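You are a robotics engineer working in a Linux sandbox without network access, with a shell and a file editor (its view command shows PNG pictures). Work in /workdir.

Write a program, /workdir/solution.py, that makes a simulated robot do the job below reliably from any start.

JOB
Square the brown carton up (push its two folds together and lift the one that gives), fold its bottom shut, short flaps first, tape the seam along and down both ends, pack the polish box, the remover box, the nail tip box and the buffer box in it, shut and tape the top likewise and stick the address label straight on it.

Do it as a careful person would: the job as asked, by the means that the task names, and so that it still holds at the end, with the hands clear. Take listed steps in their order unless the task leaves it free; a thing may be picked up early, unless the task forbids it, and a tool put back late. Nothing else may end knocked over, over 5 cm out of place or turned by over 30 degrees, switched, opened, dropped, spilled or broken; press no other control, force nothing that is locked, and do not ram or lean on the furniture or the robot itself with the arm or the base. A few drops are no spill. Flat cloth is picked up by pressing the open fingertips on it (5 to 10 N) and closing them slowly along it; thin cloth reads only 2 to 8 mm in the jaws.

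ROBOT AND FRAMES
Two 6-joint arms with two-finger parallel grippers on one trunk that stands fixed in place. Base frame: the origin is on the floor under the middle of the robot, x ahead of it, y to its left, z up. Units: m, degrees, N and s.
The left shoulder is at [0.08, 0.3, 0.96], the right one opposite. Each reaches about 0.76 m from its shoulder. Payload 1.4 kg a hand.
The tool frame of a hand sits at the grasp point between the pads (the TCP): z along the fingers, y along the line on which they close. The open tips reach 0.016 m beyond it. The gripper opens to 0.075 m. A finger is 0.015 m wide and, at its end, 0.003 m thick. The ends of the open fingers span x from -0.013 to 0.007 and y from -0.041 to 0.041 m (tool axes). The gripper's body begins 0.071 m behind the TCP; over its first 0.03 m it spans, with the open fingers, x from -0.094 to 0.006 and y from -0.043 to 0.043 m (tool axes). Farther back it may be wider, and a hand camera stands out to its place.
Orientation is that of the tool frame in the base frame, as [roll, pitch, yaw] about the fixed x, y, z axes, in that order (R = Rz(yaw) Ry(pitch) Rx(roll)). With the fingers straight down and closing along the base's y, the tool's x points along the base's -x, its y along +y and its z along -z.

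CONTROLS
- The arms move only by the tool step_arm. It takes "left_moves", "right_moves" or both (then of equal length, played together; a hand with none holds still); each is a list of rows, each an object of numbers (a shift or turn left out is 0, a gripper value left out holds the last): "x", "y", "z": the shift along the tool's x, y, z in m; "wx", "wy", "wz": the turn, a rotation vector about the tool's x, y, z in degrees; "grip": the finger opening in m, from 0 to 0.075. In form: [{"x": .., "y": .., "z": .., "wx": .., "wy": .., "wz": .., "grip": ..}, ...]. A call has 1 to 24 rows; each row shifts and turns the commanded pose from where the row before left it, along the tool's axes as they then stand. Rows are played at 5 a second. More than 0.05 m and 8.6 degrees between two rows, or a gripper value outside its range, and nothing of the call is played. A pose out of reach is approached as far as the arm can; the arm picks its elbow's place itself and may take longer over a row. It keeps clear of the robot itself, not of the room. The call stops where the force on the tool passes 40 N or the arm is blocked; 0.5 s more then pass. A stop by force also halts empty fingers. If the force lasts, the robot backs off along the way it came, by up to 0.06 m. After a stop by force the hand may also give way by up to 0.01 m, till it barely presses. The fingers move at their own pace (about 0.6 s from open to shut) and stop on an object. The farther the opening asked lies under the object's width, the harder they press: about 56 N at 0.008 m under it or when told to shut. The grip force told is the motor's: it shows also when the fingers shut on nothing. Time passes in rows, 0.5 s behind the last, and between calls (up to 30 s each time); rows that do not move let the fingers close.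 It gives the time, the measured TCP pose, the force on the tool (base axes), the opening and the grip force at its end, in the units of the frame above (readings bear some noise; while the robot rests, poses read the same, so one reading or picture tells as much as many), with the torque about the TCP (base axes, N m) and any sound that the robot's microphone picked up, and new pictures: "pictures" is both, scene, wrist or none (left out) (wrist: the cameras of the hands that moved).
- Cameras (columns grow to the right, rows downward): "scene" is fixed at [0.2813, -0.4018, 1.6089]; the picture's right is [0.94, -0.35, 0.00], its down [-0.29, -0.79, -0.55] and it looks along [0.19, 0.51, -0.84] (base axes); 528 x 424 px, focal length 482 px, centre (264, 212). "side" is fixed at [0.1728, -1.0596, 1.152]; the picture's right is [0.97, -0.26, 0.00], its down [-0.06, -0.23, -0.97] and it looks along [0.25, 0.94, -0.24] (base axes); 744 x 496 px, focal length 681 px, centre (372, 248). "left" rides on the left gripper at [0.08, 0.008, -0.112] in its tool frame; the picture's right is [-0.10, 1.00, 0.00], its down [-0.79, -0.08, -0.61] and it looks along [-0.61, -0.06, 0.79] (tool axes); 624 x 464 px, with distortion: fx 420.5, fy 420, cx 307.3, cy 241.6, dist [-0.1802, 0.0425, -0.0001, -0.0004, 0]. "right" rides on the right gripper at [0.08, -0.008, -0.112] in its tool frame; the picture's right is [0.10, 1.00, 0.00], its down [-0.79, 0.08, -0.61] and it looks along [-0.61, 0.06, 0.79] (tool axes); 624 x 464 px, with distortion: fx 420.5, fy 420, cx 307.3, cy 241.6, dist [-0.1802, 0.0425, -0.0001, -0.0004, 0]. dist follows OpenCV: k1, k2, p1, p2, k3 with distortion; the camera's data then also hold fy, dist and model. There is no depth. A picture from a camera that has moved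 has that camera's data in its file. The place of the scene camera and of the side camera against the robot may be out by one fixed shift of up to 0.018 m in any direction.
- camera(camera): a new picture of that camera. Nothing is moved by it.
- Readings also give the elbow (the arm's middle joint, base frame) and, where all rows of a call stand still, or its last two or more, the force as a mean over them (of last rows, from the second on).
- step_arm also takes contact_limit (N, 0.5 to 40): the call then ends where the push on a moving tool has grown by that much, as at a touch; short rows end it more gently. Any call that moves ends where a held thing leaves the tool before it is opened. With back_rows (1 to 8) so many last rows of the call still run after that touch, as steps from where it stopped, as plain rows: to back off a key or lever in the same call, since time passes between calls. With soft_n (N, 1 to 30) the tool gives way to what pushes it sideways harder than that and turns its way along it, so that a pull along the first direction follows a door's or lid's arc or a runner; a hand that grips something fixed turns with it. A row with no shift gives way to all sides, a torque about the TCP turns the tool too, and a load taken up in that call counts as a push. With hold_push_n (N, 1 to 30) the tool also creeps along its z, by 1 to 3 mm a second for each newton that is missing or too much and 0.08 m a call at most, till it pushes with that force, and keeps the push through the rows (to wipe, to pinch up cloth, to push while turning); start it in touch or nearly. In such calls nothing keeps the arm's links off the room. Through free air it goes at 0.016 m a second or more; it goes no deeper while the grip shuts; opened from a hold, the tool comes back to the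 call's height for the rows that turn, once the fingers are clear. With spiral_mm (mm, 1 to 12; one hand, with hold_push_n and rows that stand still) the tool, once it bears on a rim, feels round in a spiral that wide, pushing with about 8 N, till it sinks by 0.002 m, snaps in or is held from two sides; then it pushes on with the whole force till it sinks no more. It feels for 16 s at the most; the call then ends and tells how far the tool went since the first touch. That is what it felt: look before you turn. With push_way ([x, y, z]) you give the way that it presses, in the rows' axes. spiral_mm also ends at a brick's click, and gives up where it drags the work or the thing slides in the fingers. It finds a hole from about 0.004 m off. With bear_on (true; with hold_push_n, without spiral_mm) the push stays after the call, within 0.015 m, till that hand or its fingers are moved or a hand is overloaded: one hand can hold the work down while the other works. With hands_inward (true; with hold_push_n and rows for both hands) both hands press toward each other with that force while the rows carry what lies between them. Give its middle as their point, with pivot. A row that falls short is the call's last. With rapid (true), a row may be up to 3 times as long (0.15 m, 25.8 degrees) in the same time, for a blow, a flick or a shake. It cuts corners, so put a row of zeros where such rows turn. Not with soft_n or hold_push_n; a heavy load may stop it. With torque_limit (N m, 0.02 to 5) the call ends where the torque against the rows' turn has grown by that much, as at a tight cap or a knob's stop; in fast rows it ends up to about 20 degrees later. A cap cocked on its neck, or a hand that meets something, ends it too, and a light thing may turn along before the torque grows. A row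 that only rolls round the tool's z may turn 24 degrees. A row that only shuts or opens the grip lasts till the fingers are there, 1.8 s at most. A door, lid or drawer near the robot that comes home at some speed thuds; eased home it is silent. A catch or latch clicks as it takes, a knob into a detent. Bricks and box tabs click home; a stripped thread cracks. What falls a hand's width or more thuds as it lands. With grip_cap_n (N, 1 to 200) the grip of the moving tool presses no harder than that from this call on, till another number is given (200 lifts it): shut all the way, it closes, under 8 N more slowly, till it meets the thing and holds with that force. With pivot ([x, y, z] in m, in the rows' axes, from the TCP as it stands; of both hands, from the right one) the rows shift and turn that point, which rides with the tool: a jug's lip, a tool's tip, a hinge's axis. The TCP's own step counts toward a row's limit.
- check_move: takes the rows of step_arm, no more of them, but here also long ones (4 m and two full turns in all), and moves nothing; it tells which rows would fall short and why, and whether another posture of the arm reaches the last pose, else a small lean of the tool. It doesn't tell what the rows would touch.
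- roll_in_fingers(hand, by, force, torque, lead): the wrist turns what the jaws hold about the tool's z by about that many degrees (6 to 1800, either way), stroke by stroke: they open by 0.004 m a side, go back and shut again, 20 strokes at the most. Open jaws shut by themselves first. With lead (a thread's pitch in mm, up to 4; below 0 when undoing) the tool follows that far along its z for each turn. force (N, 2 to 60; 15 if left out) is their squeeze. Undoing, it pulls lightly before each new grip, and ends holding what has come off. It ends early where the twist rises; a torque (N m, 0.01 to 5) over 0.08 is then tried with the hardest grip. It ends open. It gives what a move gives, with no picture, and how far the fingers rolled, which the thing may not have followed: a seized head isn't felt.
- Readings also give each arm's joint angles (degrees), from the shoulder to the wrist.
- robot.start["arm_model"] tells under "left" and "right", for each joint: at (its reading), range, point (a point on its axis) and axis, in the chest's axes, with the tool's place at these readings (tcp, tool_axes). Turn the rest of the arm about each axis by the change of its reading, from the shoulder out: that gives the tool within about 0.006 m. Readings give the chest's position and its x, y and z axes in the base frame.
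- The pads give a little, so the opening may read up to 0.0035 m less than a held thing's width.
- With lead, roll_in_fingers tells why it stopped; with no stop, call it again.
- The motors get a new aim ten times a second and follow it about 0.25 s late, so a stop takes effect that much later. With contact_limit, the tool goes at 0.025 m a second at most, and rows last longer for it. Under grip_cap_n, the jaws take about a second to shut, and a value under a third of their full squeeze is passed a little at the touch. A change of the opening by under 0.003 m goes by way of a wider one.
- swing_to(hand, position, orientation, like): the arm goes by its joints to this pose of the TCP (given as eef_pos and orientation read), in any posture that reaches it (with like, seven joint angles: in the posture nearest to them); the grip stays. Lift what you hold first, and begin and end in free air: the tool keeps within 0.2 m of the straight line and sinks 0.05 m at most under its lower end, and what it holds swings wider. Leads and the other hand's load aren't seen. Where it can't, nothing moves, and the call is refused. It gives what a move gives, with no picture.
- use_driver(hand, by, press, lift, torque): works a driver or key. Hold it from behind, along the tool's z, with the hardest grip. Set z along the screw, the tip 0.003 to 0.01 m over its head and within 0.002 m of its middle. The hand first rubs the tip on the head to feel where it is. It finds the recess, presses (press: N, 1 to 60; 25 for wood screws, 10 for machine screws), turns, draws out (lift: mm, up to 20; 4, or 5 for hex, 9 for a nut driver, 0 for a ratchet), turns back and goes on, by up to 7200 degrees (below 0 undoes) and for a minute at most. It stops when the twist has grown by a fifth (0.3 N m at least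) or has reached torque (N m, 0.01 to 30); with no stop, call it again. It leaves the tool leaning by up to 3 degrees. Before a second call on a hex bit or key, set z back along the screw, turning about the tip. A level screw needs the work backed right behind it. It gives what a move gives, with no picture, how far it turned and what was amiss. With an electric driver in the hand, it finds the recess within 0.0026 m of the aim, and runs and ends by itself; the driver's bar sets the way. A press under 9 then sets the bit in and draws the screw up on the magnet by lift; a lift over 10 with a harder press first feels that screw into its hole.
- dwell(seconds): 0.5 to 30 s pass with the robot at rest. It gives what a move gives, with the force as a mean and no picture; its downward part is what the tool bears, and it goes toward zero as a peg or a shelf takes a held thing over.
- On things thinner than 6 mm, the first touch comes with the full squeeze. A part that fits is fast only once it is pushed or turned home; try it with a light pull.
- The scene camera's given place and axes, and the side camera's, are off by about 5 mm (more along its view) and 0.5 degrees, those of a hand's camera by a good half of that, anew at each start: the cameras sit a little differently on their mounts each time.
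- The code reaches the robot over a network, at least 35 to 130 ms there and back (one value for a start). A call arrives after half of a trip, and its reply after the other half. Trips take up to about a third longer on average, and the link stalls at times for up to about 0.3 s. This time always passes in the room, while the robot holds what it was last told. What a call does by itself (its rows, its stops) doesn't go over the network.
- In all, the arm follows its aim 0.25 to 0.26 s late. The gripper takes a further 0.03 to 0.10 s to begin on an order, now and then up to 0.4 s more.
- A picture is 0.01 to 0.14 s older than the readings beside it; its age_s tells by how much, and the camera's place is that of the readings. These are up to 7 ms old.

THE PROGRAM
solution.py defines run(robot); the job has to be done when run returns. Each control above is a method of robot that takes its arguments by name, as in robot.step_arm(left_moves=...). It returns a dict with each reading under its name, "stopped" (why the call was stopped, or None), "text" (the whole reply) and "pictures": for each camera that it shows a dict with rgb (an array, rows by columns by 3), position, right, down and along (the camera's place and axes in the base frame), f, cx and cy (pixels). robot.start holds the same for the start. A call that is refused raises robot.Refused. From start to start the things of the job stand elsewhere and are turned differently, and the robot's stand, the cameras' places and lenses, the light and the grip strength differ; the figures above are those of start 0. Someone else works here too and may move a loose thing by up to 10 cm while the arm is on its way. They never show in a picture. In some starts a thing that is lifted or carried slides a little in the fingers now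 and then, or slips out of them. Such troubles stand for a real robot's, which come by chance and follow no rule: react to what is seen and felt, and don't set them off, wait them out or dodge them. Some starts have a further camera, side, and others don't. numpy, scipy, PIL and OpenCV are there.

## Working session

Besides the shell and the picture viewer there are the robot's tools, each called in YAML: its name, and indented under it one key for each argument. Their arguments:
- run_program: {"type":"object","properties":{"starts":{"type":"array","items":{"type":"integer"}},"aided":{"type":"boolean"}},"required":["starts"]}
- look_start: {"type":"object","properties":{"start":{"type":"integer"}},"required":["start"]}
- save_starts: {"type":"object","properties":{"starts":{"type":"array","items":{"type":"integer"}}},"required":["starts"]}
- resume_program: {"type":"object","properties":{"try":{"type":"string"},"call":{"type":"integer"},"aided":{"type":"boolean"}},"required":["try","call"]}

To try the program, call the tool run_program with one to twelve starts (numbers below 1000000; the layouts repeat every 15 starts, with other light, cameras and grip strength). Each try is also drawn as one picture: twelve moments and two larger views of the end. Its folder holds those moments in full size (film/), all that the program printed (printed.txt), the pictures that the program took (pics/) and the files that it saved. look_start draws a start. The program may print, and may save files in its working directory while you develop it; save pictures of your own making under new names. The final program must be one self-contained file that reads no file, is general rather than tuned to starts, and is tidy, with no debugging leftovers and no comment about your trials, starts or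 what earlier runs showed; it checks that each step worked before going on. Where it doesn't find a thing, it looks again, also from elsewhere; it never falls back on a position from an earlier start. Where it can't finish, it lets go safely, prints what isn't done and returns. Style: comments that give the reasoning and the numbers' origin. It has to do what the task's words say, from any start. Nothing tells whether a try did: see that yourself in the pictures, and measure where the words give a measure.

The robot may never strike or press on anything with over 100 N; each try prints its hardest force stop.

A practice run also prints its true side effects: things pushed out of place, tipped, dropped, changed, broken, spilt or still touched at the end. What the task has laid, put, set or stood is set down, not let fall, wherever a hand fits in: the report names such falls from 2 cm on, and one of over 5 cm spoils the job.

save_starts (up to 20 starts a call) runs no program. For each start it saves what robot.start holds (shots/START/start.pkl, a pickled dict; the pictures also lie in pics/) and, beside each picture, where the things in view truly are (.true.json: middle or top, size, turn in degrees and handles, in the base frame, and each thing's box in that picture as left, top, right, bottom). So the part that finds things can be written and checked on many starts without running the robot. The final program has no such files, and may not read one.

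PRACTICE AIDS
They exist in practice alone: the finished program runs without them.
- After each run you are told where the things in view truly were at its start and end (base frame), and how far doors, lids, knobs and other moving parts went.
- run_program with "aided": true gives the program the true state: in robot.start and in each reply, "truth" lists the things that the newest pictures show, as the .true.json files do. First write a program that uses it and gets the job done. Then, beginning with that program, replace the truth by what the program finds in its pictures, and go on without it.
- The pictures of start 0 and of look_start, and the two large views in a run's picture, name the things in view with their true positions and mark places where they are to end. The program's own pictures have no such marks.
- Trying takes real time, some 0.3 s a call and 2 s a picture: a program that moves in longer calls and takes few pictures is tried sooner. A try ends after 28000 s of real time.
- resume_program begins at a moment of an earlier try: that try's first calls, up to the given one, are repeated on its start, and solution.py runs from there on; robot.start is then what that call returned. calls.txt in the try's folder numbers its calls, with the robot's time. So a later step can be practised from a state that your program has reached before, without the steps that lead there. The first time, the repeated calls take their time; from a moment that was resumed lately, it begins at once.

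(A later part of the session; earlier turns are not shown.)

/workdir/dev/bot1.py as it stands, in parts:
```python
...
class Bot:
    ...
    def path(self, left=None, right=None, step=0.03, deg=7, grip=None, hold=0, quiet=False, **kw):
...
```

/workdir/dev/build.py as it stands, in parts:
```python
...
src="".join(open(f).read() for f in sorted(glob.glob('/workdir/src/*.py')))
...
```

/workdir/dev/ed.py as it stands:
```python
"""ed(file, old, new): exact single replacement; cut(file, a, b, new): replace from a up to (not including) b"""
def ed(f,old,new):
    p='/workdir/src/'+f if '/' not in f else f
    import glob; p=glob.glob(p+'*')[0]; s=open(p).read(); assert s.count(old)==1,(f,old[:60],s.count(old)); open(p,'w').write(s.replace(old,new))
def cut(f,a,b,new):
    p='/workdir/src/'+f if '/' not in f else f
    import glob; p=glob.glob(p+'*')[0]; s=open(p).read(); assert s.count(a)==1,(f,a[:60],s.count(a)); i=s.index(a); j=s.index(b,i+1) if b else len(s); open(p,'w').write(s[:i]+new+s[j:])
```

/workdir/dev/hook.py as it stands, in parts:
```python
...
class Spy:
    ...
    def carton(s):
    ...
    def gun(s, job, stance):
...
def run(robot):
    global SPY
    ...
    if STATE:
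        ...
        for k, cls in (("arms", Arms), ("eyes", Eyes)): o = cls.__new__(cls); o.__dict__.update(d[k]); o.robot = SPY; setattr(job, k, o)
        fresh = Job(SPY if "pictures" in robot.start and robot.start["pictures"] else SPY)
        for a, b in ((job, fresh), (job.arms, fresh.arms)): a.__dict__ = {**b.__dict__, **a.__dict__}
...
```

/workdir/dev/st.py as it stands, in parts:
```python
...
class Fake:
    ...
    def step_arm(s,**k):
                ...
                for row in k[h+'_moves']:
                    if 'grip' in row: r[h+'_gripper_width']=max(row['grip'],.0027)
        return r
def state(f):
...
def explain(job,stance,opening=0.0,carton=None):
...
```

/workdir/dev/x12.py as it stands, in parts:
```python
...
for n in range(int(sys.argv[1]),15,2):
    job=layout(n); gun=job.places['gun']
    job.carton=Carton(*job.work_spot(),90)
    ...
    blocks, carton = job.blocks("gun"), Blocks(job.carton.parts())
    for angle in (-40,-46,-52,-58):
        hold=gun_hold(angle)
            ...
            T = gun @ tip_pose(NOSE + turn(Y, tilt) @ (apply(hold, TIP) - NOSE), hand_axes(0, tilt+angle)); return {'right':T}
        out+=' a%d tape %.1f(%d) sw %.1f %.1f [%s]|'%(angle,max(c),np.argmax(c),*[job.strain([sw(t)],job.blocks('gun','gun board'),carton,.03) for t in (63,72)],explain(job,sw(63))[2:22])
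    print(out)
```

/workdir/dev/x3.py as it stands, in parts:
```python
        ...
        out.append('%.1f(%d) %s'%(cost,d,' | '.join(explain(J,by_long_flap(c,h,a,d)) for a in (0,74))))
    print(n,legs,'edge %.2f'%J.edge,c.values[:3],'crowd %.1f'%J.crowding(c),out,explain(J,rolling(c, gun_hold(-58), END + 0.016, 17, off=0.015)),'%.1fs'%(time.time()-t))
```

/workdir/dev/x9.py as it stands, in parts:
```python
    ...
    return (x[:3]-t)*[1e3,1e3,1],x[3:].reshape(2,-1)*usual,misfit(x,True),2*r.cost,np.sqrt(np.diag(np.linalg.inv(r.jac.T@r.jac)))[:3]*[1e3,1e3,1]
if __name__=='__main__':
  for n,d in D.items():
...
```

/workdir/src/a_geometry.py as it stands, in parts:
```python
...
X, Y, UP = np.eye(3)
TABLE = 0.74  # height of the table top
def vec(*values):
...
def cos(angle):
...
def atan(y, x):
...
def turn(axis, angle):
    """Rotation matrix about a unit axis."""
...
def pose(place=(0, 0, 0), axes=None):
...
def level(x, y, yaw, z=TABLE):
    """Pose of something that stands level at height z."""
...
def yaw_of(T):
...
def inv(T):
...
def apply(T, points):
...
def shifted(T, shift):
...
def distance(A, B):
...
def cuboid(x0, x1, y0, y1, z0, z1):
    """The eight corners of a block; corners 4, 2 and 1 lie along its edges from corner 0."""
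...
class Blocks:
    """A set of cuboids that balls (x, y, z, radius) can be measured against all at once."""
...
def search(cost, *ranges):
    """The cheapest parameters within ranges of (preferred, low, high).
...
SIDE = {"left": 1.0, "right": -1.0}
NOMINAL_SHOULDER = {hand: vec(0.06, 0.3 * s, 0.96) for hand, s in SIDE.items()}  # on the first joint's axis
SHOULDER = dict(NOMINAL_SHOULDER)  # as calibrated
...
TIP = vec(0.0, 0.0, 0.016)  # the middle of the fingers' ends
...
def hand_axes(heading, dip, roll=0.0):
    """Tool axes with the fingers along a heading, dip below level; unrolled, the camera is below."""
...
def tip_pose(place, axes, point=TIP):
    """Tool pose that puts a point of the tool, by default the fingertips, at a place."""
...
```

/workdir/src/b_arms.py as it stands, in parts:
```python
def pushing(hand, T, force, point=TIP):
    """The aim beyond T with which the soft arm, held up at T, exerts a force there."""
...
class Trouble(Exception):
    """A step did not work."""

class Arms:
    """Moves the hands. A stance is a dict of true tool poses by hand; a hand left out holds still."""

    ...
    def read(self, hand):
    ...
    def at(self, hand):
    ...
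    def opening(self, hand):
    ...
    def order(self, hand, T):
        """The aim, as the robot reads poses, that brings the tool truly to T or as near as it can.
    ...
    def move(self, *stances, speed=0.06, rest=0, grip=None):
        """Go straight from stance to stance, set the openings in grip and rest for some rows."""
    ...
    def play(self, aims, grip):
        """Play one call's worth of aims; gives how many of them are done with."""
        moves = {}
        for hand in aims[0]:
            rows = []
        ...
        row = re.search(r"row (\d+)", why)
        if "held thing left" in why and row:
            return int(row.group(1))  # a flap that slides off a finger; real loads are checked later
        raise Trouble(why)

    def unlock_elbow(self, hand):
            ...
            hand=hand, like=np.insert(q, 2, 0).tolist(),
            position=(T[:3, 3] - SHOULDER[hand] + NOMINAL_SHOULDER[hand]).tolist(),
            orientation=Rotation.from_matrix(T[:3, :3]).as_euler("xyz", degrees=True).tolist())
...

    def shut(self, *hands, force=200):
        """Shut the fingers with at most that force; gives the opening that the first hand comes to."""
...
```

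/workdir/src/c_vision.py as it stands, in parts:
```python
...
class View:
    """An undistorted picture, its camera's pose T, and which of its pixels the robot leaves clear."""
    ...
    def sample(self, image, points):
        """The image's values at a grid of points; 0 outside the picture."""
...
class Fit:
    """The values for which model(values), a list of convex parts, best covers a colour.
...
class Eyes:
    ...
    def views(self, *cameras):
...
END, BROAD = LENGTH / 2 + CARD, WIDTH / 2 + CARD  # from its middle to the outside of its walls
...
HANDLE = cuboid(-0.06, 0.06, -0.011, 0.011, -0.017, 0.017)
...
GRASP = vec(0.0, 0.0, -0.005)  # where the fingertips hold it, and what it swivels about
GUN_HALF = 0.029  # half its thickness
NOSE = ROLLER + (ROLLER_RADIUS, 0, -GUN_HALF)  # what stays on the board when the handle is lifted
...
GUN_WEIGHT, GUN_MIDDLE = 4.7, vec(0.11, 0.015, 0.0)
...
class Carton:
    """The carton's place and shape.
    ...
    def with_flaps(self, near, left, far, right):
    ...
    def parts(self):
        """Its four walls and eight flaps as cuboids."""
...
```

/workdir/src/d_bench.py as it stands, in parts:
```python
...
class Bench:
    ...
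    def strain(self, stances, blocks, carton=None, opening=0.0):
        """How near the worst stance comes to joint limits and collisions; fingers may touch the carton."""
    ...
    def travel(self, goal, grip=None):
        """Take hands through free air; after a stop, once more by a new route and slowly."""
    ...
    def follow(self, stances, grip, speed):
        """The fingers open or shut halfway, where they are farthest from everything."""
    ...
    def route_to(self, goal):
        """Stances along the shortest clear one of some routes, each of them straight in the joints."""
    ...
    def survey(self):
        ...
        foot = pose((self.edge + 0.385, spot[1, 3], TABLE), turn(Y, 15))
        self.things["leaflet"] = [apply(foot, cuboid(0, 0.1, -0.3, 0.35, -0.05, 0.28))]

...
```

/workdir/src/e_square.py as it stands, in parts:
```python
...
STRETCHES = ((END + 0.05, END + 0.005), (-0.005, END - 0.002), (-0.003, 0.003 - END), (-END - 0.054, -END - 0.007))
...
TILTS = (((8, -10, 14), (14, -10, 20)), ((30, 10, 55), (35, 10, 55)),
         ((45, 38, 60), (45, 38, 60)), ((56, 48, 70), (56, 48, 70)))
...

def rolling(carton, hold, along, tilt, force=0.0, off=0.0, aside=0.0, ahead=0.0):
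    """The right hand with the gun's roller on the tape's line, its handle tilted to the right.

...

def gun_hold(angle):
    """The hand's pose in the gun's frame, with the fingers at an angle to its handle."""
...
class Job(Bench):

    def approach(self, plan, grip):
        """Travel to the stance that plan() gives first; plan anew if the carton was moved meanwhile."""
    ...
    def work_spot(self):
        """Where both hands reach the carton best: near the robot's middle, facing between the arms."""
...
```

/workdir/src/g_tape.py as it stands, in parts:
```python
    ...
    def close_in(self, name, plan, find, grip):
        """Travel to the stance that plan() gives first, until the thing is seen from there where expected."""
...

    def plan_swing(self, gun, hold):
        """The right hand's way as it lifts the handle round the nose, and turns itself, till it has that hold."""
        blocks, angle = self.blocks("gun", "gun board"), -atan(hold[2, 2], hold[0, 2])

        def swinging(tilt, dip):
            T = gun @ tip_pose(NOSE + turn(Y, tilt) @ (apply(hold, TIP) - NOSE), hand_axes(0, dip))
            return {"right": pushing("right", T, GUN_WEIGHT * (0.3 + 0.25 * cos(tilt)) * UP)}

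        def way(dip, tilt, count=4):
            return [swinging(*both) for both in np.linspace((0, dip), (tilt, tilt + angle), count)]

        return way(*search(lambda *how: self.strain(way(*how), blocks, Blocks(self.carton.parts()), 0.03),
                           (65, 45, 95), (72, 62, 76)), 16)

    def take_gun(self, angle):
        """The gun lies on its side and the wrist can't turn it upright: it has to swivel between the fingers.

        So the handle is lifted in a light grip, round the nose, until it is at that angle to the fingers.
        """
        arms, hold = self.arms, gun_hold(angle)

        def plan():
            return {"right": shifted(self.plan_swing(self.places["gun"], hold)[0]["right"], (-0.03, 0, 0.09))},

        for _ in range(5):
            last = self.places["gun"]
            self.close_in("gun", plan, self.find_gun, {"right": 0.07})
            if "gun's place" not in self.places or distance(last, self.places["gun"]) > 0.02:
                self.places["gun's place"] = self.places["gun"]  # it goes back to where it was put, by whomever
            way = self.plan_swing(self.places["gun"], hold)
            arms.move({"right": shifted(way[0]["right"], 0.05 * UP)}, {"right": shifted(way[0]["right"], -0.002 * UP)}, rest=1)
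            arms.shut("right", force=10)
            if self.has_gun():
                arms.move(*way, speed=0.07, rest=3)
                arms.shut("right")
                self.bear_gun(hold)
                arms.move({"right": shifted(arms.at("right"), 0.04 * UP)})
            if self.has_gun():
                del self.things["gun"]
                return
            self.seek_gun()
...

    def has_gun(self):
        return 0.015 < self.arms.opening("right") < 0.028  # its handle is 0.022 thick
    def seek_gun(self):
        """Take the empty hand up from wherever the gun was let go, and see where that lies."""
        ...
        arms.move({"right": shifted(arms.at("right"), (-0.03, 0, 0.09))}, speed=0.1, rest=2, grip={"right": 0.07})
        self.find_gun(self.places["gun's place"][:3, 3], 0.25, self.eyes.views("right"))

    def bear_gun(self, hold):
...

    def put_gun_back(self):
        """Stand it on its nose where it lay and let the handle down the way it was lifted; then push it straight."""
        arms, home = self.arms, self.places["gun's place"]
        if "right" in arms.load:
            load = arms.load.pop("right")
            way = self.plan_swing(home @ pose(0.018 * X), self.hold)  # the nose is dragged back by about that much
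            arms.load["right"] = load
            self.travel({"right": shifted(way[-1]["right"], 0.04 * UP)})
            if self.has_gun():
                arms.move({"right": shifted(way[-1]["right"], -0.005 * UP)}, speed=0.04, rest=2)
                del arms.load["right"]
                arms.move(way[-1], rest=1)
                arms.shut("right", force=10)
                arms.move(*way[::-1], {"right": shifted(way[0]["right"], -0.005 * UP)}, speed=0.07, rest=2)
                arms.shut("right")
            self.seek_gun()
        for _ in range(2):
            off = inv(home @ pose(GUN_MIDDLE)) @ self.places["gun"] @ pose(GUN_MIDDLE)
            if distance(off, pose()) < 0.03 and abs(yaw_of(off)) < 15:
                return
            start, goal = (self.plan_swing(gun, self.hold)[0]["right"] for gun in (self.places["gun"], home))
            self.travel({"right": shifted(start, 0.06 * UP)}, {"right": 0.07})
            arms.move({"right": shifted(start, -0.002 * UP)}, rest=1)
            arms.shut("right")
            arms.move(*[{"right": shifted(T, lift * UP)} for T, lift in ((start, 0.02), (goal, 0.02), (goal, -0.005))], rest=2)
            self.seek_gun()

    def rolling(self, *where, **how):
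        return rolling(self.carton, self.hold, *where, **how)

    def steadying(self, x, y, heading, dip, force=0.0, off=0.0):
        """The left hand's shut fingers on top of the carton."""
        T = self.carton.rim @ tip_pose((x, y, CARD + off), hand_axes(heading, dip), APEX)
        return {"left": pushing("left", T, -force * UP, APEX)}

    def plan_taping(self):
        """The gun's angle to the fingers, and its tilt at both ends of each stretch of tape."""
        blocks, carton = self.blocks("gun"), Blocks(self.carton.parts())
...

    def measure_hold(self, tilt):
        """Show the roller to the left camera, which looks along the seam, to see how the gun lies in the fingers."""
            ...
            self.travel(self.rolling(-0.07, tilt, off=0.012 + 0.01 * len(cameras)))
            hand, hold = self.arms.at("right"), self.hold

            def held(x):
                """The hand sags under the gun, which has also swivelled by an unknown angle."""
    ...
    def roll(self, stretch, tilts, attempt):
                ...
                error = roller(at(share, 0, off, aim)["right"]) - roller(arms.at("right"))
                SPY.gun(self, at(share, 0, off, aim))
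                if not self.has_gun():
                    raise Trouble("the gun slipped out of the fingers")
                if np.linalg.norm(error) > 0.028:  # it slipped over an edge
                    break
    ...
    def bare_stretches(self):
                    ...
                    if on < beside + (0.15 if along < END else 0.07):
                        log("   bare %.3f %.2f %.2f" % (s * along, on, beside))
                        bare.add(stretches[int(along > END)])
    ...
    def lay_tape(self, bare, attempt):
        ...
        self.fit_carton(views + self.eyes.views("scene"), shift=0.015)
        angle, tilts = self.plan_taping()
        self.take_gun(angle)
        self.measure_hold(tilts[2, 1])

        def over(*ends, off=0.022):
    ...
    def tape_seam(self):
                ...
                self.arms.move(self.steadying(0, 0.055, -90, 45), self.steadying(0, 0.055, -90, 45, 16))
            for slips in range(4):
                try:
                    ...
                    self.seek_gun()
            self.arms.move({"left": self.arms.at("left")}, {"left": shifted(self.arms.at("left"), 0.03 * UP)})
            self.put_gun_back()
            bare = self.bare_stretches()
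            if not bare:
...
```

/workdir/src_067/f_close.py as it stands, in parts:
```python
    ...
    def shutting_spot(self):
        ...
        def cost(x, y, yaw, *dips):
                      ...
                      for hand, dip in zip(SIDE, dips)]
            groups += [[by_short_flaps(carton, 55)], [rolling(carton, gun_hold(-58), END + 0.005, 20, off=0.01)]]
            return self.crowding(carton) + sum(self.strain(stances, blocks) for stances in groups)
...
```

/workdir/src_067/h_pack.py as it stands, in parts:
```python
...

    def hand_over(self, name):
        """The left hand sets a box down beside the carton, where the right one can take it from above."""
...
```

```bash
cd /workdir && cat >> dev/st.py <<'EOF'
import os
def surveyed(n):
    job=state(max(glob.glob('/workdir/runs/*_start%d/state_survey.txt'%n),key=os.path.getmtime)); SHOULDER.update(NOMINAL_SHOULDER)
    for h in SIDE: job.arms.offset[h]*=0
    job.taken_from={}; job.arms.rips=0
    job.things["leaflet"]=[apply(pose((job.edge+.385,job.carton.spot[1,3],TABLE),turn(Y,15)),cuboid(0,.1,-.3,.35,-.05,.28))]
    return job
EOF
sed -i 's/layout(n)/surveyed(n)/' dev/x12.py; (python3 dev/x12.py 0 > /tmp/a0 & python3 dev/x12.py 1 > /tmp/a1; wait; cat /tmp/a0 /tmp/a1 | sort -n | sed 's/ \[\]//g; s/sw 0.0 0.0//g; s/tape //g')
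```

```text
 0 gun 0.39 -0.38 c 0.42 -0.00  -7 | a-40 48.8(0) | a-46 27.1(0) | a-52 11.5(0) | a-58 2.4(0) |
 1 gun 0.44 -0.48 c 0.48 -0.09 -10 | a-40 19.2(0) | a-46 4.9(0) | a-52 0.0(0) | a-58 0.0(0) |
 2 gun 0.43 -0.48 c 0.45 -0.04  -3 | a-40 28.7(0) | a-46 10.1(0) | a-52 0.9(0) | a-58 0.0(0) |
 3 gun 0.21 -0.47 c 0.37 -0.02 -13 | a-40 24.6(0) | a-46 13.0(0) | a-52 5.1(0) | a-58 0.8(0) |
 4 gun 0.39 -0.46 c 0.44 -0.01  -7 | a-40 51.0(0) | a-46 27.6(0) | a-52 11.2(0) | a-58 1.9(0) |
 5 gun 0.37 -0.47 c 0.41 -0.06 -12 | a-40 12.2(0) | a-46 3.0(0) | a-52 0.0(0) | a-58 0.0(0) |
 6 gun 0.33 -0.51 c 0.38 -0.07 -16 | a-40 5.2(0) | a-46 0.6(0) | a-52 0.0(0) | a-58 0.0(0) |
 7 gun 0.39 -0.51 c 0.43 -0.07 -11 | a-40 11.5(0) | a-46 2.2(0) | a-52 0.0(0) | a-58 0.0(0) |
 8 gun 0.28 -0.46 c 0.35 -0.07 -19 | a-40 4.5(0) | a-46 0.8(0) | a-52 0.0(0) | a-58 0.0(0) |
 9 gun 0.39 -0.46 c 0.41 -0.07  -8 | a-40 3.4(0) | a-46 0.0(0) | a-52 0.0(0) | a-58 0.0(0) |
10 gun 0.38 -0.42 c 0.43 -0.01  -7 | a-40 50.6(0) | a-46 27.7(0) | a-52 11.5(0) | a-58 2.2(0) |
11 gun 0.33 -0.48 c 0.38 -0.01 -10 | a-40 32.4(0) | a-46 17.7(0) | a-52 7.4(0) | a-58 1.4(0) |
12 gun 0.32 -0.50 c 0.37 -0.06 -16 | a-40 7.2(0) | a-46 1.7(0) | a-52 0.0(0) | a-58 0.0(0) |
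13 gun 0.34 -0.50 c 0.39 -0.09 -17 | a-40 1.5(0) | a-46 0.0(0) | a-52 0.0(0) | a-58 0.0(0) |
14 gun 0.39 -0.39 c 0.43 -0.01  -7 | a-40 49.8(0) | a-46 27.3(0) | a-52 11.3(0) | a-58 2.2(0) |
```

```bash
cd /workdir && sed -i 's/for angle in (-40,-46,-52,-58)/for angle in (-58,-64,-70,-76)/; s/for t in (63,72)/for t in (58,63)/' dev/x12.py; (python3 dev/x12.py 0 > /tmp/a0 & python3 dev/x12.py 1 > /tmp/a1; wait; cat /tmp/a0 /tmp/a1 | sort -n | sed 's/ \[\]//g; s/sw 0.0 0.0//g; s/tape //g; s/gun.*c 0/c 0/')
```

```text
 0 c 0.42 -0.00  -7 | a-58 2.4(0) | a-64 0.0(0) sw 0.8 0.0| a-70 0.0(0) sw 7.3 0.4 [q3=-82]| a-76 0.0(0) sw 19.1 5.5 [q3=-95]|
 1 c 0.48 -0.09 -10 | a-58 0.0(0) | a-64 0.0(0) | a-70 0.0(0) sw 2.0 0.0| a-76 0.0(0) sw 8.4 1.2 [q3=-86]|
 2 c 0.45 -0.04  -3 | a-58 0.0(0) | a-64 0.0(0) | a-70 0.0(0) sw 2.3 0.0| a-76 0.0(0) sw 8.8 1.4 [q3=-86]|
 3 c 0.37 -0.02 -13 | a-58 0.8(0) sw 0.3 0.0| a-64 0.0(0) sw 9.8 0.1 [q2=164]| a-70 0.0(0) sw 45.8 7.1 [q2=166; r q3=-98]| a-76 0.3(6) sw 103.3 33.2 [q2=166; r q3=-123]|
 4 c 0.44 -0.01  -7 | a-58 1.9(0) | a-64 0.0(0) sw 0.3 0.0| a-70 0.0(0) sw 5.0 0.1 [q3=-79]| a-76 0.0(0) sw 14.7 3.7 [q3=-92]|
 5 c 0.41 -0.06 -12 | a-58 0.0(0) | a-64 0.0(0) sw 0.5 0.0| a-70 0.0(0) sw 6.2 0.2 [q3=-80]| a-76 0.0(0) sw 17.0 4.6 [q3=-94]|
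 6 c 0.38 -0.07 -16 | a-58 0.0(0) | a-64 0.0(0) sw 0.8 0.0| a-70 0.0(0) sw 7.6 0.4 [q3=-82]| a-76 0.0(6) sw 19.9 5.9 [q3=-96]|
 7 c 0.43 -0.07 -11 | a-58 0.0(0) | a-64 0.0(0) | a-70 0.0(0) sw 3.1 0.0| a-76 0.0(0) sw 10.6 2.1 [q3=-88]|
 8 c 0.35 -0.07 -19 | a-58 0.0(0) | a-64 0.0(0) sw 4.7 0.0| a-70 0.0(6) sw 24.0 3.6 [q3=-92]| a-76 1.2(6) sw 52.7 19.3 [q3=-112]|
 9 c 0.41 -0.07  -8 | a-58 0.0(0) | a-64 0.0(0) sw 0.3 0.0| a-70 0.0(0) sw 5.4 0.1 [q3=-79]| a-76 0.0(0) sw 15.6 4.1 [q3=-93]|
10 c 0.43 -0.01  -7 | a-58 2.2(0) | a-64 0.0(0) sw 0.6 0.0| a-70 0.0(0) sw 6.6 0.3 [q3=-81]| a-76 0.0(0) sw 17.6 4.9 [q3=-94]|
11 c 0.38 -0.01 -10 | a-58 1.4(0) | a-64 0.0(0) sw 1.3 0.0| a-70 0.0(0) sw 9.8 0.8 [q3=-84]| a-76 0.0(0) sw 24.4 7.8 [q3=-99]|
12 c 0.37 -0.06 -16 | a-58 0.0(0) | a-64 0.0(0) sw 1.3 0.0| a-70 0.0(0) sw 10.1 0.8 [q3=-84]| a-76 0.6(6) sw 25.0 8.0 [q3=-99]|
13 c 0.39 -0.09 -17 | a-58 0.0(0) | a-64 0.0(0) sw 1.1 0.0| a-70 0.0(0) sw 9.4 0.7 [q3=-83]| a-76 0.0(0) sw 23.7 7.5 [q3=-99]|
14 c 0.43 -0.01  -7 | a-58 2.2(0) | a-64 0.0(0) sw 0.6 0.0| a-70 0.0(0) sw 6.3 0.2 [q3=-80]| a-76 0.0(0) sw 17.0 4.6 [q3=-94]|
```

```bash
cd /workdir && cat dev/e19.py; cat > dev/x13.py <<'EOF'
exec(open('/workdir/dev/st.py').read())
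import sys
for n in [(0,1,3,8),(2,6,11,13)][int(sys.argv[1])]:
    job=surveyed(n); self=job
    job.carton=Carton(*job.work_spot(),90)
    job.carton=job.carton.at(job.shutting_spot()).with_flaps(90,90,90,90)
    for low in (0,90):
      job.carton=Carton(*job.carton.values[:8],*[low]*4)
      out='%2d %d|'%(n,low)
      blocks, carton = job.blocks("gun"), Blocks(job.carton.parts())
      for angle in (-55,-63):
        job.bear_gun(gun_hold(angle))
        c=[min((job.strain([job.rolling(along,tilt,off=off) for off in (0,.02)],blocks,carton)+((tilt-wish[0])/60)**2,tilt) for tilt in np.linspace(*wish[1:],7)) for st in zip(STRETCHES,TILTS) for along,wish in zip(*st)]
        tilts=np.array(c)[:,1].reshape(4,2)
        stances=[self.rolling(STRETCHES[s][e], tilts[s, e]) for s,e in ((1,0),(1,1),(0,0))]
        cost=lambda *how: self.strain([self.steadying(*how) | stance for stance in stances], blocks, carton)
        hs=[search(cost, (x, x - 0.006, x + 0.006), (0.03, -0.06, 0.08), (heading, heading - 35, heading + 35), (25, 12, 45)) for x, heading in ((-0.06, -25), (0.06, -130))]
        out+=' a%d %.1f steady near %.1f far %.1f seam %.1f|'%(angle,max(c)[0],*[cost(*h) for h in hs],self.strain([self.steadying(0,.055,-90,45)|self.rolling(-.003,tilts[2,0])],blocks,carton))
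      print(out)
EOF
(python3 dev/x13.py 0 > /tmp/a0 & python3 dev/x13.py 1 > /tmp/a1; wait; cat /tmp/a0 /tmp/a1 | sort -n)
```

```text
def probe(job, force):
    a=job.arms; hold=gun_hold(-56)
    def take_gun(self):
        self.close_in("gun", lambda: ({"right": shifted(self.plan_swing(self.places["gun"], hold)[0]["right"], (-0.03, 0, 0.09))},), self.find_gun, {"right": 0.07})
        self.places["gun's place"] = self.places["gun"]
        way = self.plan_swing(self.places["gun"], hold)
        a.move({"right": shifted(way[0]["right"], 0.05 * UP)}, {"right": shifted(way[0]["right"], -0.002 * UP)}, rest=1)
        a.shut("right", force=force); log("   grip", a.reply["right_grasp_force"])
        for i in range(1,16,5): a.move(*way[i:i+5], speed=0.07)
        log("   grip", a.reply["right_grasp_force"])
        a.shut("right"); self.bear_gun(hold); a.move({"right": shifted(a.at("right"), 0.04 * UP)}); self.eyes.view("right"); del self.things["gun"]
    take_gun(job); job.put_gun_back()
 0 0| a-55 6.2 steady near 0.5 far 1.1 seam 0.9| a-63 0.0 steady near 0.1 far 1.0 seam 0.9|
 0 90| a-55 0.0 steady near 0.0 far 0.6 seam 0.9| a-63 0.0 steady near 0.1 far 0.3 seam 0.9|
 1 0| a-55 0.0 steady near 0.0 far 6.8 seam 1.4| a-63 0.0 steady near 0.1 far 6.8 seam 1.4|
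 1 90| a-55 33.5 steady near 11.1 far 13.8 seam 0.9| a-63 31.0 steady near 10.0 far 16.0 seam 0.9|
 2 0| a-55 0.0 steady near 0.0 far 0.8 seam 0.9| a-63 0.0 steady near 0.1 far 0.8 seam 0.9|
 2 90| a-55 0.1 steady near 0.0 far 0.6 seam 0.9| a-63 0.1 steady near 0.1 far 0.6 seam 0.9|
 3 0| a-55 2.5 steady near 0.3 far 1.1 seam 0.9| a-63 0.0 steady near 0.2 far 1.1 seam 0.9|
 3 90| a-55 0.0 steady near 0.6 far 5.6 seam 0.9| a-63 0.4 steady near 1.5 far 5.6 seam 0.9|
 6 0| a-55 0.0 steady near 0.3 far 1.1 seam 0.9| a-63 0.0 steady near 0.1 far 1.0 seam 0.9|
 6 90| a-55 0.9 steady near 0.0 far 0.6 seam 0.9| a-63 0.9 steady near 0.4 far 0.6 seam 0.9|
 8 0| a-55 0.0 steady near 0.4 far 0.6 seam 0.9| a-63 0.0 steady near 0.2 far 0.6 seam 0.9|
 8 90| a-55 0.0 steady near 0.9 far 0.4 seam 0.9| a-63 0.2 steady near 1.0 far 0.7 seam 0.9|
11 0| a-55 3.8 steady near 0.4 far 0.6 seam 0.9| a-63 0.0 steady near 0.2 far 0.6 seam 0.9|
11 90| a-55 0.0 steady near 0.4 far 0.5 seam 0.9| a-63 0.3 steady near 0.1 far 0.6 seam 0.9|
13 0| a-55 0.0 steady near 0.4 far 1.2 seam 0.9| a-63 0.0 steady near 0.1 far 1.1 seam 0.9|
13 90| a-55 0.0 steady near 0.0 far 1.0 seam 0.9| a-63 0.1 steady near 0.3 far 1.8 seam 0.9|
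```

```bash
cd /workdir && python3 - <<'EOF'
exec(open('dev/ed.py').read())
cut('g_','    def plan_swing(','    def has_gun','''    def plan_swing(self, gun, hold):
        """The right hand's way as it lifts the handle round the nose, and turns itself, till it has that hold."""
        blocks, last = self.blocks("gun", "gun board"), HANG - atan(hold[2, 2], hold[0, 2])

        def swinging(tilt, dip):
            T = gun @ tip_pose(NOSE + turn(Y, tilt) @ (apply(hold, TIP) - NOSE), hand_axes(0, dip))
            return {"right": pushing("right", T, GUN_WEIGHT * (0.3 + 0.25 * cos(tilt)) * UP)}

        def way(first, count=4):
            return [swinging(*both) for both in np.linspace((0, first), (HANG, last), count)]

        return way(*search(lambda dip: self.strain(way(dip), blocks, Blocks(self.carton.parts()), 0.03), (65, 45, 95)), 16)

    def take_gun(self):
        """The gun lies on its side and the wrist can't turn it upright: it has to swivel between the fingers.

        So the handle is lifted round the nose in a light grip, while the hand comes level.
        """
        arms, hold, force = self.arms, gun_hold(-HANG), 7.0

        def plan():
            return {"right": shifted(self.plan_swing(self.places["gun"], hold)[0]["right"], (-0.03, 0, 0.09))},

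        def handle(x):
            return [apply(arms.at("right") @ inv(shifted(gun_hold(x[0]), (x[1], 0, x[2]))), HANDLE)]

        for _ in range(6):
            last = self.places["gun"]
            self.close_in("gun", plan, self.find_gun, {"right": 0.07})
            if "gun's place" not in self.places or distance(last, self.places["gun"]) > 0.02:
                self.places["gun's place"] = self.places["gun"]  # it goes back to where it was put, by whomever
            way = self.plan_swing(self.places["gun"], hold)
            arms.move({"right": shifted(way[0]["right"], 0.05 * UP)}, {"right": shifted(way[0]["right"], -0.002 * UP)}, rest=1)
            arms.shut("right", force=force)
            del self.things["gun"]
            self.check_gun()
            arms.move(*way, speed=0.07, rest=3)
            arms.shut("right")
            self.check_gun()
            fit = Fit(self.eyes.views("right"), "red", handle, (-HANG, 0, 0), (15, 0.006, 0.004))
            if fit.match > 0.5 and fit.values[0] < 14 - HANG:
                self.bear_gun(hold)
                return arms.move({"right": shifted(arms.at("right"), 0.04 * UP)})
            self.let_gun_down(way)
            force = max(0.75 * force, 3)
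        raise Trouble("the gun does not swivel between the fingers")

    def let_gun_down(self, way):
        """Let the handle down along the way by which it was lifted."""
        self.arms.shut("right", force=8)
        self.arms.move(*way[::-1], {"right": shifted(way[0]["right"], -0.005 * UP)}, speed=0.07, rest=2)
        self.arms.shut("right")
        self.seek_gun()

    def check_gun(self):
        if not self.has_gun():
            raise Trouble("the gun is not between the fingers")

''')
cut('g_','    def put_gun_back','    def rolling','''    def put_gun_back(self):
        """Stand it on its nose where it lay and let the handle down; if it then lies amiss, set it right."""
        arms, home = self.arms, self.places["gun's place"]
        if "right" in arms.load:
            load = arms.load.pop("right")
            way = self.plan_swing(home, self.hold)
            arms.load["right"] = load
            self.travel({"right": shifted(way[-1]["right"], 0.04 * UP)})
            self.check_gun()
            arms.move({"right": shifted(way[-1]["right"], -0.005 * UP)}, speed=0.04, rest=2)
            del arms.load["right"]
            arms.move(way[-1], rest=1)
            self.let_gun_down(way)
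        for _ in range(2):
            off = inv(home @ pose(GUN_MIDDLE)) @ self.places["gun"] @ pose(GUN_MIDDLE)
            if distance(off, pose()) < 0.03 and abs(yaw_of(off)) < 15:
                return
            start, goal = (self.plan_swing(gun, gun_hold(-HANG))[0]["right"] for gun in (self.places["gun"], home))
            self.travel({"right": shifted(start, 0.06 * UP)}, {"right": 0.07})
            arms.move({"right": shifted(start, -0.002 * UP)}, rest=1)
            arms.shut("right")
            self.check_gun()
            arms.move(*[{"right": shifted(T, lift * UP)} for T, lift in ((start, 0.02), (goal, 0.02), (goal, -0.005))], rest=2)
            self.seek_gun()

    def despite_slips(self, step, *arguments):
        """Do a step with the gun, and do it anew whenever the gun gets out of the fingers."""
        for _ in range(4):
            try:
                return step(*arguments)
            except Trouble:
                if self.has_gun() or "gun's place" not in self.places:
                    raise
            self.seek_gun()
        raise Trouble("the gun does not stay between the fingers")

''')
cut('g_','    def plan_taping','    def measure_hold','''    def plan_tilts(self):
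        """The gun's tilt at both ends of each stretch of tape."""
        blocks, carton = self.blocks(), Blocks(self.carton.parts())

        def tilt_at(along, wish):
            return min(np.linspace(*wish[1:], 9), key=lambda tilt: ((tilt - wish[0]) / 60) ** 2
                       + self.strain([self.rolling(along, tilt, off=off) for off in (0, 0.02)], blocks, carton))

        return np.array([[tilt_at(*end) for end in zip(*stretch)] for stretch in zip(STRETCHES, TILTS)])

''')
ed('g_','def measure_hold(self, tilt):','def measure_hold(self, tilt=45):')
ed('g_','''        angle, tilts = self.plan_taping()
        self.take_gun(angle)
        self.measure_hold(tilts[2, 1])
''','''        self.take_gun()
        self.measure_hold()
        tilts = self.plan_tilts()
''')
ed('g_','''            hand, hold = self.arms.at("right"), self.hold
''','''            self.check_gun()
            hand, hold = self.arms.at("right"), self.hold
''')
ed('g_','''                SPY.gun(self, at(share, 0, off, aim))
                if not self.has_gun():
                    raise Trouble("the gun slipped out of the fingers")
''','''                SPY.gun(self, at(share, 0, off, aim))  # DEV
                self.check_gun()
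''')
ed('g_','% (s * along, on, beside))','% (s * along, on, beside))  # DEV')
cut('g_','            for slips in range(4):','            self.arms.move({"left": self.arms.at("left")}','''            self.despite_slips(self.lay_tape, bare, attempt)
''')
ed('g_','''            self.put_gun_back()
            bare =''','''            self.despite_slips(self.put_gun_back)
            bare =''')
ed('c_','GUN_HALF = 0.029','''HANG = 63  # the slope down to which its own weight turns it in a light grip
GUN_HALF = 0.029''')
ed('f_','[rolling(carton, gun_hold(-58), END + 0.005, 20, off=0.01)]]','''[rolling(carton, gun_hold(5 - HANG), along, tilt, off=0.01)
                                                      for along, tilt in zip(STRETCHES[0], (10, 20))]]''')
ed('b_','''        moves = {}
''','''        moves, held = {}, {hand: self.opening(hand) for hand in aims[0] if hand not in grip}
''')
ed('b_','''        if "held thing left" in why and row:
            return int(row.group(1))  # a flap that slides off a finger; real loads are checked later
''','''        if "held thing left" in why and row and all(self.opening(hand) > held[hand] - 0.006 for hand in held):
            return int(row.group(1))  # the fingers did not fall shut: only a flap slid off one of them
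''')
EOF
cat dev/build.py
```

```text
#!/usr/bin/env python3
"""build.py 'step;step' [state file] [snap=name:cam,..] [extra=file]  |  build.py final"""
import sys,glob,py_compile
src="".join(open(f).read() for f in sorted(glob.glob('/workdir/src/*.py')))
if sys.argv[1]!='final':
    state,snap,extra=None,[],''
    for a in sys.argv[2:]:
        if a.startswith('snap='): snap=[tuple(x.split(':')) for x in a[5:].split(',')]
        elif a.startswith('extra='): extra=open(a[6:]).read()
        else: n,state=open(a).read().split('\n'); print('resume at call',n)
    src+=open('/workdir/dev/hook.py').read()+extra+"\nSTEPS=%r\nSNAP=%r\nSTATE=%r\n"%(sys.argv[1].split(';'),snap,state)
open('/workdir/solution.py','w').write(src); py_compile.compile('/workdir/solution.py',doraise=True)
```

```bash
cd /workdir && python3 - <<'EOF'
exec(open('dev/ed.py').read())
ed('dev/build.py',"if sys.argv[1]!='final':","if sys.argv[1]=='final': src=''.join(l for l in src.splitlines(True) if not l.rstrip().endswith('# DEV'))\nelse:")
ed('b_','''class Arms:''','''class Slip(Trouble):
    """A hand lost what it held."""


class Arms:''')
ed('b_','''        row = re.search(r"row (\\d+)", why)
        if "held thing left" in why and row and all(self.opening(hand) > held[hand] - 0.006 for hand in held):
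            return int(row.group(1))  # the fingers did not fall shut: only a flap slid off one of them
        raise Trouble(why)
''','''        row = re.search(r"row (\\d+)", why)
        if "held thing left" not in why or not row:
            raise Trouble(why)
        if any(self.opening(hand) < opening - 0.006 for hand, opening in held.items()):
            raise Slip(why)
        return int(row.group(1))  # the fingers did not fall shut: only a flap slid off one of them
''')
ed('d_','''        except Trouble:
            self.follow(self.route_to(goal), grip or {}, 0.08)''','''        except Slip:
            raise
        except Trouble:
            self.follow(self.route_to(goal), grip or {}, 0.08)''')
ed('g_','''self.find_gun(self.places["gun's place"][:3, 3], 0.25, self.eyes.views("right"))''','''self.find_gun(arms.at("right")[:3, 3], 0.35, self.eyes.views("right"))''')
EOF
cat > dev/dry.py <<'EOF'
"""dry.py 'steps' layouts... : planning costs with an ideal robot and no vision"""
exec(open('/workdir/dev/st.py').read())
import sys
def where():
    f=sys._getframe(2); out=[]
    while f:
        if isinstance(f.f_locals.get("self"),Bench) and f.f_code.co_name not in("<lambda>","<genexpr>","plan","approach","close_in","choose"): out.append(f.f_code.co_name+(':'+f.f_locals['hand'][0] if 'hand' in f.f_locals else '')+(':'+f.f_locals['name'][:3] if 'name' in f.f_locals else ''))
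        f=f.f_back
    return out[0] if out else ''
_search=search; OUT=[]; LAST=[]
_strain=Bench.strain
def strain(s,stances,blocks,carton=None,opening=0.0):
    LAST.append((stances,opening,carton)); del LAST[:-6]; return _strain(s,stances,blocks,carton,opening)
Bench.strain=strain
def search(cost,*r):
    p=_search(cost,*r); LAST.clear(); c=cost(*p)
    if c>LIM or where().split(':')[0] in SHOW:
        why='; '.join(sorted({e for st,o,k in LAST for x in st for e in explain(JOB,x,o,JOB.carton if k or 'pick' in where() or 'hand_over' in where() else None).split('; ') if e})) if c>LIM else ''
        OUT.append((where(),c,'  %s [%s] %.1f %s'%(where(),' '.join('%.3g'%round(v,3) for v in p),c,why[:150])))
    else: OUT.append((where(),c,None))
    return p
LIM=float(os.environ.get('LIM',1)); SHOW=os.environ.get('SHOW','').split(',')
class Dry(Job):
    def see_carton(s,*a,**k): pass
    def fit_carton(s,*a,**k): return 1
    def find_box(s,*a,**k): pass
    def find_gun(s,*a,**k): pass
    def is_inside(s,*a): return True
    def pinch(s,*a): pass
    def expect(s,*a): pass
    def travel(s,goal,grip=None):
        for h,T in goal.items(): s.arms.aim[h]=s.arms.order(h,T)
        s.arms.move(goal,grip=grip)
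def dry(n):
    global JOB
    job=JOB=surveyed(n); job.__class__=Dry; job.eyes.views=lambda *a:[]
    job.arms.shut=lambda *h,**k: (job.arms.reply.update({h[0]+'_gripper_width':.044}),.044)[1]
    return job
def report(n,job):
    print('layout',n,'edge %.2f'%job.edge); i=0
    while i<len(OUT):
        pair=OUT[i][0].startswith(('pick','steady')); o=min(OUT[i:i+1+pair],key=lambda o:o[1]); i+=1+pair
        if o[2]: print(o[2])
    OUT.clear()
if __name__=='__main__':
  for n in map(int,sys.argv[2:]):
    job=dry(n)
    try: exec(sys.argv[1])
    except Trouble as t: OUT.append(('',9,'  TROUBLE %s'%t))
    report(n,job)
EOF
cat > dev/dry.sh <<'EOF'
#!/bin/bash
cd /workdir; c="$1"; shift; a=(); b=(); i=0; for n in ${@:-$(seq 0 14)}; do if ((i++%2)); then b+=($n); else a+=($n); fi; done
python3 dev/dry.py "$c" ${a[@]} > /tmp/a0 & python3 dev/dry.py "$c" ${b[@]} > /tmp/a1; wait; cat /tmp/a0 /tmp/a1
EOF
chmod +x dev/dry.sh; time SHOW=move_to_pack dev/dry.sh 'job.carton=Carton(*job.work_spot(),90,0,0,0,0,90,90,90,90); job.pack()' 1 2 7 3 | cut -c1-200
```

```text
layout 1 edge 0.35
  move_to_pack [0.461 -0.221 -0.174] 0.0 
layout 7 edge 0.30
  move_to_pack [0.418 -0.246 0] 0.0 
layout 2 edge 0.34
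  move_to_pack [0.451 -0.213 0] 0.0 
layout 3 edge 0.12
  move_to_pack [0.35 -0.2 0] 0.0 
  pick:l:pol [180 36.7 20] 105.2 l arm14-green board 11; l arm14-nail tip box -7; l arm8-leaflet -6; l fing-green board -0; l fing-leaflet -45; l fing-leaflet -48
real	0m11.447s
user	0m17.657s
sys	0m0.198s
```

```bash
cd /workdir && python3 - <<'EOF'
exec(open('/workdir/dev/st.py').read())
for n in range(15):
    job=surveyed(n); T=dict(job.truth)
    for f in glob.glob('/workdir/shots/%d/pics/*.true.json'%n):
        d=json.load(open(f)); T.update({t['name']:t for t in (d if isinstance(d,list) else d['things']) if t['name'] not in T})
    L=[t for k,t in T.items() if 'leaflet' in k]
    o=[(k[:14],np.round(t['centre'][:2],2).tolist(),round(t['size'][2],2)) for k,t in T.items() if not re.search('carton|box|label|gun|leaflet|board|feeder',k) and 'size' in t and t['centre'][0]<.8 and abs(t['centre'][1])<.7]
    print(n,'edge %.2f cy %.2f'%(job.edge,job.carton.spot[1,3]),[(np.round(t['centre'][:2],2).tolist(),np.round(t['size'],2).tolist(),round(t['yaw'])) for t in L[:1]],'pol',np.round(job.places['polish box'][:2,3],2),o)
EOF
grep -e move_to_pack -e hand_over -e 'search plan' runs/067_start1/log.txt | grep search | tail -8 | cut -c1-150
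```

```text
0 edge 0.30 cy -0.07 [] pol [0.41 0.43] []
1 edge 0.35 cy -0.18 [] pol [0.55 0.32] []
2 edge 0.34 cy -0.17 [] pol [0.63 0.38] []
3 edge 0.12 cy -0.13 [] pol [0.56 0.16] []
4 edge 0.30 cy -0.15 [] pol [0.42 0.33] []
5 edge 0.28 cy -0.15 [] pol [0.36 0.25] []
6 edge 0.25 cy -0.18 [] pol [0.38 0.11] []
7 edge 0.30 cy -0.19 [] pol [0.5  0.09] []
8 edge 0.18 cy -0.10 [] pol [0.51 0.21] []
9 edge 0.30 cy -0.17 [] pol [0.5 0.1] []
10 edge 0.29 cy -0.05 [] pol [0.4  0.41] []
11 edge 0.24 cy -0.17 [] pol [0.62 0.17] []
12 edge 0.23 cy -0.17 [] pol [0.34 0.25] []
13 edge 0.25 cy -0.20 [] pol [0.33 0.22] []
14 edge 0.30 cy -0.09 [] pol [0.44 0.24] []
   search hand_over:1813<pack:1852 0.445 -0.0317 -2.1 cost 0.80 0.5s
   search plan:1767<close_in:1499 0 95 0 cost 0.30 0.1s
   search plan:1767<close_in:1499 180 95 0 cost 27.58 !! 0.1s
   search plan_swing:1519<plan:1530 65 72 cost 0.00 0.0s
   search plan_swing:1519<take_gun:1537 65 72 cost 0.00 0.0s
   search plan_swing:1519<put_gun_back:1571 65 72 cost 0.00 0.0s
   search plan_swing:1519<plan:1530 65 72 cost 0.00 0.0s
   search plan_swing:1519<take_gun:1537 65 72 cost 0.00 0.0s
```

View /workdir/shots/3/pics/000_scene.png

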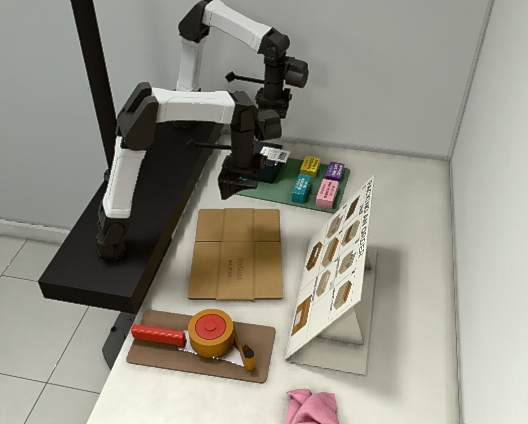

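```bash
cd /workdir && python3 - <<'EOF'
exec(open('/workdir/dev/st.py').read())
ims=[]
for n in range(15):
    job=surveyed(n); p=pickle.load(open('/workdir/shots/%d/start.pkl'%n,'rb'))['pictures']['scene']
    T=pose(p['position'],np.column_stack([p['right'],p['down'],p['along']])); v=View(p,T,vec(1,1,1)*200)
    xs=np.linspace(job.edge+.62,job.edge-.02,160); ys=np.linspace(.55,-.65,300)
    g=np.array([[(x,y,TABLE) for y in ys] for x in xs]); im=v.sample(v.rgb,g)[...,::-1].copy()
    P=lambda x,y:(int((.55-y)/1.2*300),int((job.edge+.62-x)/.64*160))
    cy=job.carton.spot[1,3]
    cv2.line(im,P(job.edge+.385,cy-.3),P(job.edge+.385,cy+.35),(0,0,255),1)
    for k in range(-3,4): cv2.circle(im,P(job.edge+.385,cy+.1*k),2,(255,0,0) if k else (0,0,255),-1)
    cv2.putText(im,str(n),(3,14),0,.5,(0,0,255)); ims.append(im)
cv2.imwrite('v/a.png',np.vstack([np.hstack(ims[i:i+3]) for i in range(0,15,3)]))
EOF
```

```text
(no output)
```

View /workdir/v/a.png

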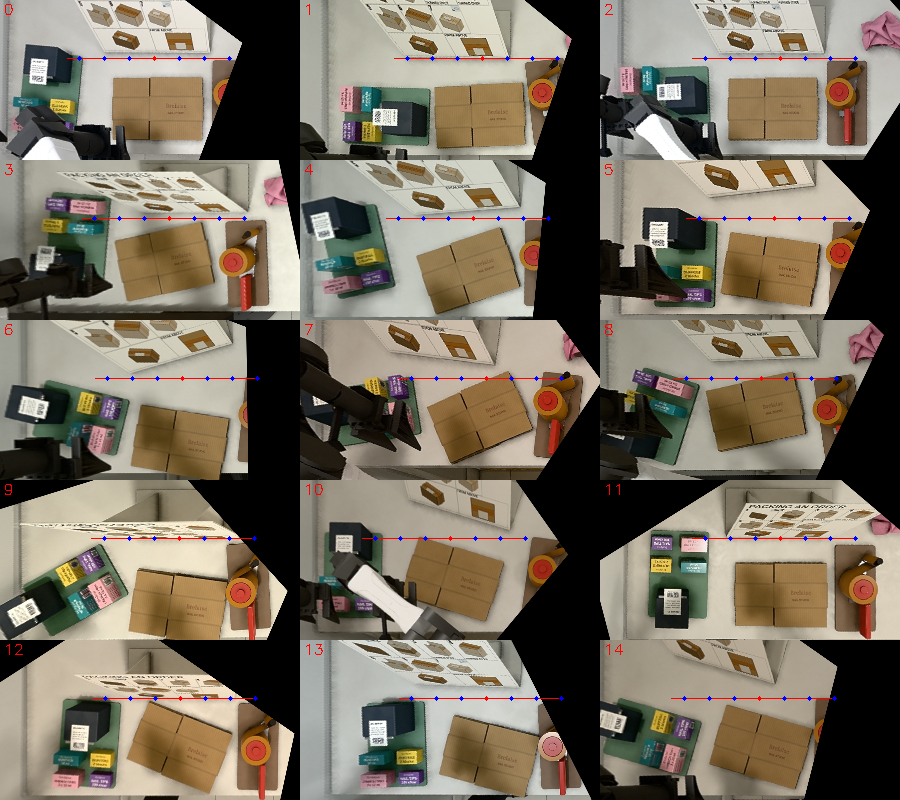

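```bash
cd /workdir && sed -i 's/cuboid(0, 0.1, -0.3, 0.35, -0.05, 0.28)/cuboid(0, 0.1, -0.28, 0.22, -0.05, 0.28)/' src/d_bench.py && sed -i 's/cuboid(0,.1,-.3,.35,-.05,.28)/cuboid(0,.1,-.28,.22,-.05,.28)/' dev/st.py; sed -n '/== pack/,/== job/p' runs/067_start1/log.txt | grep -e 'search move' -e 'search hand_over' -e 'search plan' -e TROUBLE | grep -v ' 180 95' | head -24 | sed 's/<[a-z_]*:[0-9]*//' | cut -c1-90;  SHOW=none dev/dry.sh 'job.carton=Carton(*job.work_spot(),90,0,0,0,0,90,90,90,90); job.pack()' | cut -c1-200 | grep -B1 -v '^layout'
```

```text
   search move_to_pack:1827 0.465 -0.218 -0.948 cost 0.00 0.6s
   search plan:1767 0 70 0 cost 0.00 0.0s
   search plan:1767 180 83.1 20 cost 50.10 !! 0.2s
   search hand_over:1813 0.435 -0.0285 -1.43 cost 0.06 0.4s
   search plan:1767 0 95 0 cost 0.03 0.2s
TROUBLE pick:1776 the polish box is not between the fingers
   search plan:1767 0 60.2 -20 cost 0.01 0.2s
   search plan:1767 180 85.3 13.7 cost 0.00 0.2s
   search plan:1767 0 58.9 -3.57 cost 0.00 0.2s
   search hand_over:1813 0.427 -0.0284 -1.64 cost 0.04 0.5s
   search plan:1767 0 95 0 cost 0.02 0.2s
   search plan:1767 0 70 0 cost 0.00 0.0s
   search plan:1767 180 82 -20 cost 54.33 !! 0.3s
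   search hand_over:1813 0.43 -0.0303 0.355 cost 0.00 0.4s
   search plan:1767 0 95 0 cost 0.01 0.0s
   search plan:1767 0 70 0 cost 0.00 0.0s
   search plan:1767 180 68.6 20 cost 41.37 !! 0.2s
   search hand_over:1813 0.419 -0.025 -7.95 cost 1.44 0.6s
   search plan:1767 0 95 0 cost 0.91 0.2s
   search plan:1767 0 70 0 cost 0.00 0.0s
   search plan:1767 180 76.8 -20 cost 43.87 !! 0.3s
   search hand_over:1813 0.445 -0.0317 -2.1 cost 0.80 0.5s
   search plan:1767 0 95 0 cost 0.30 0.1s
```

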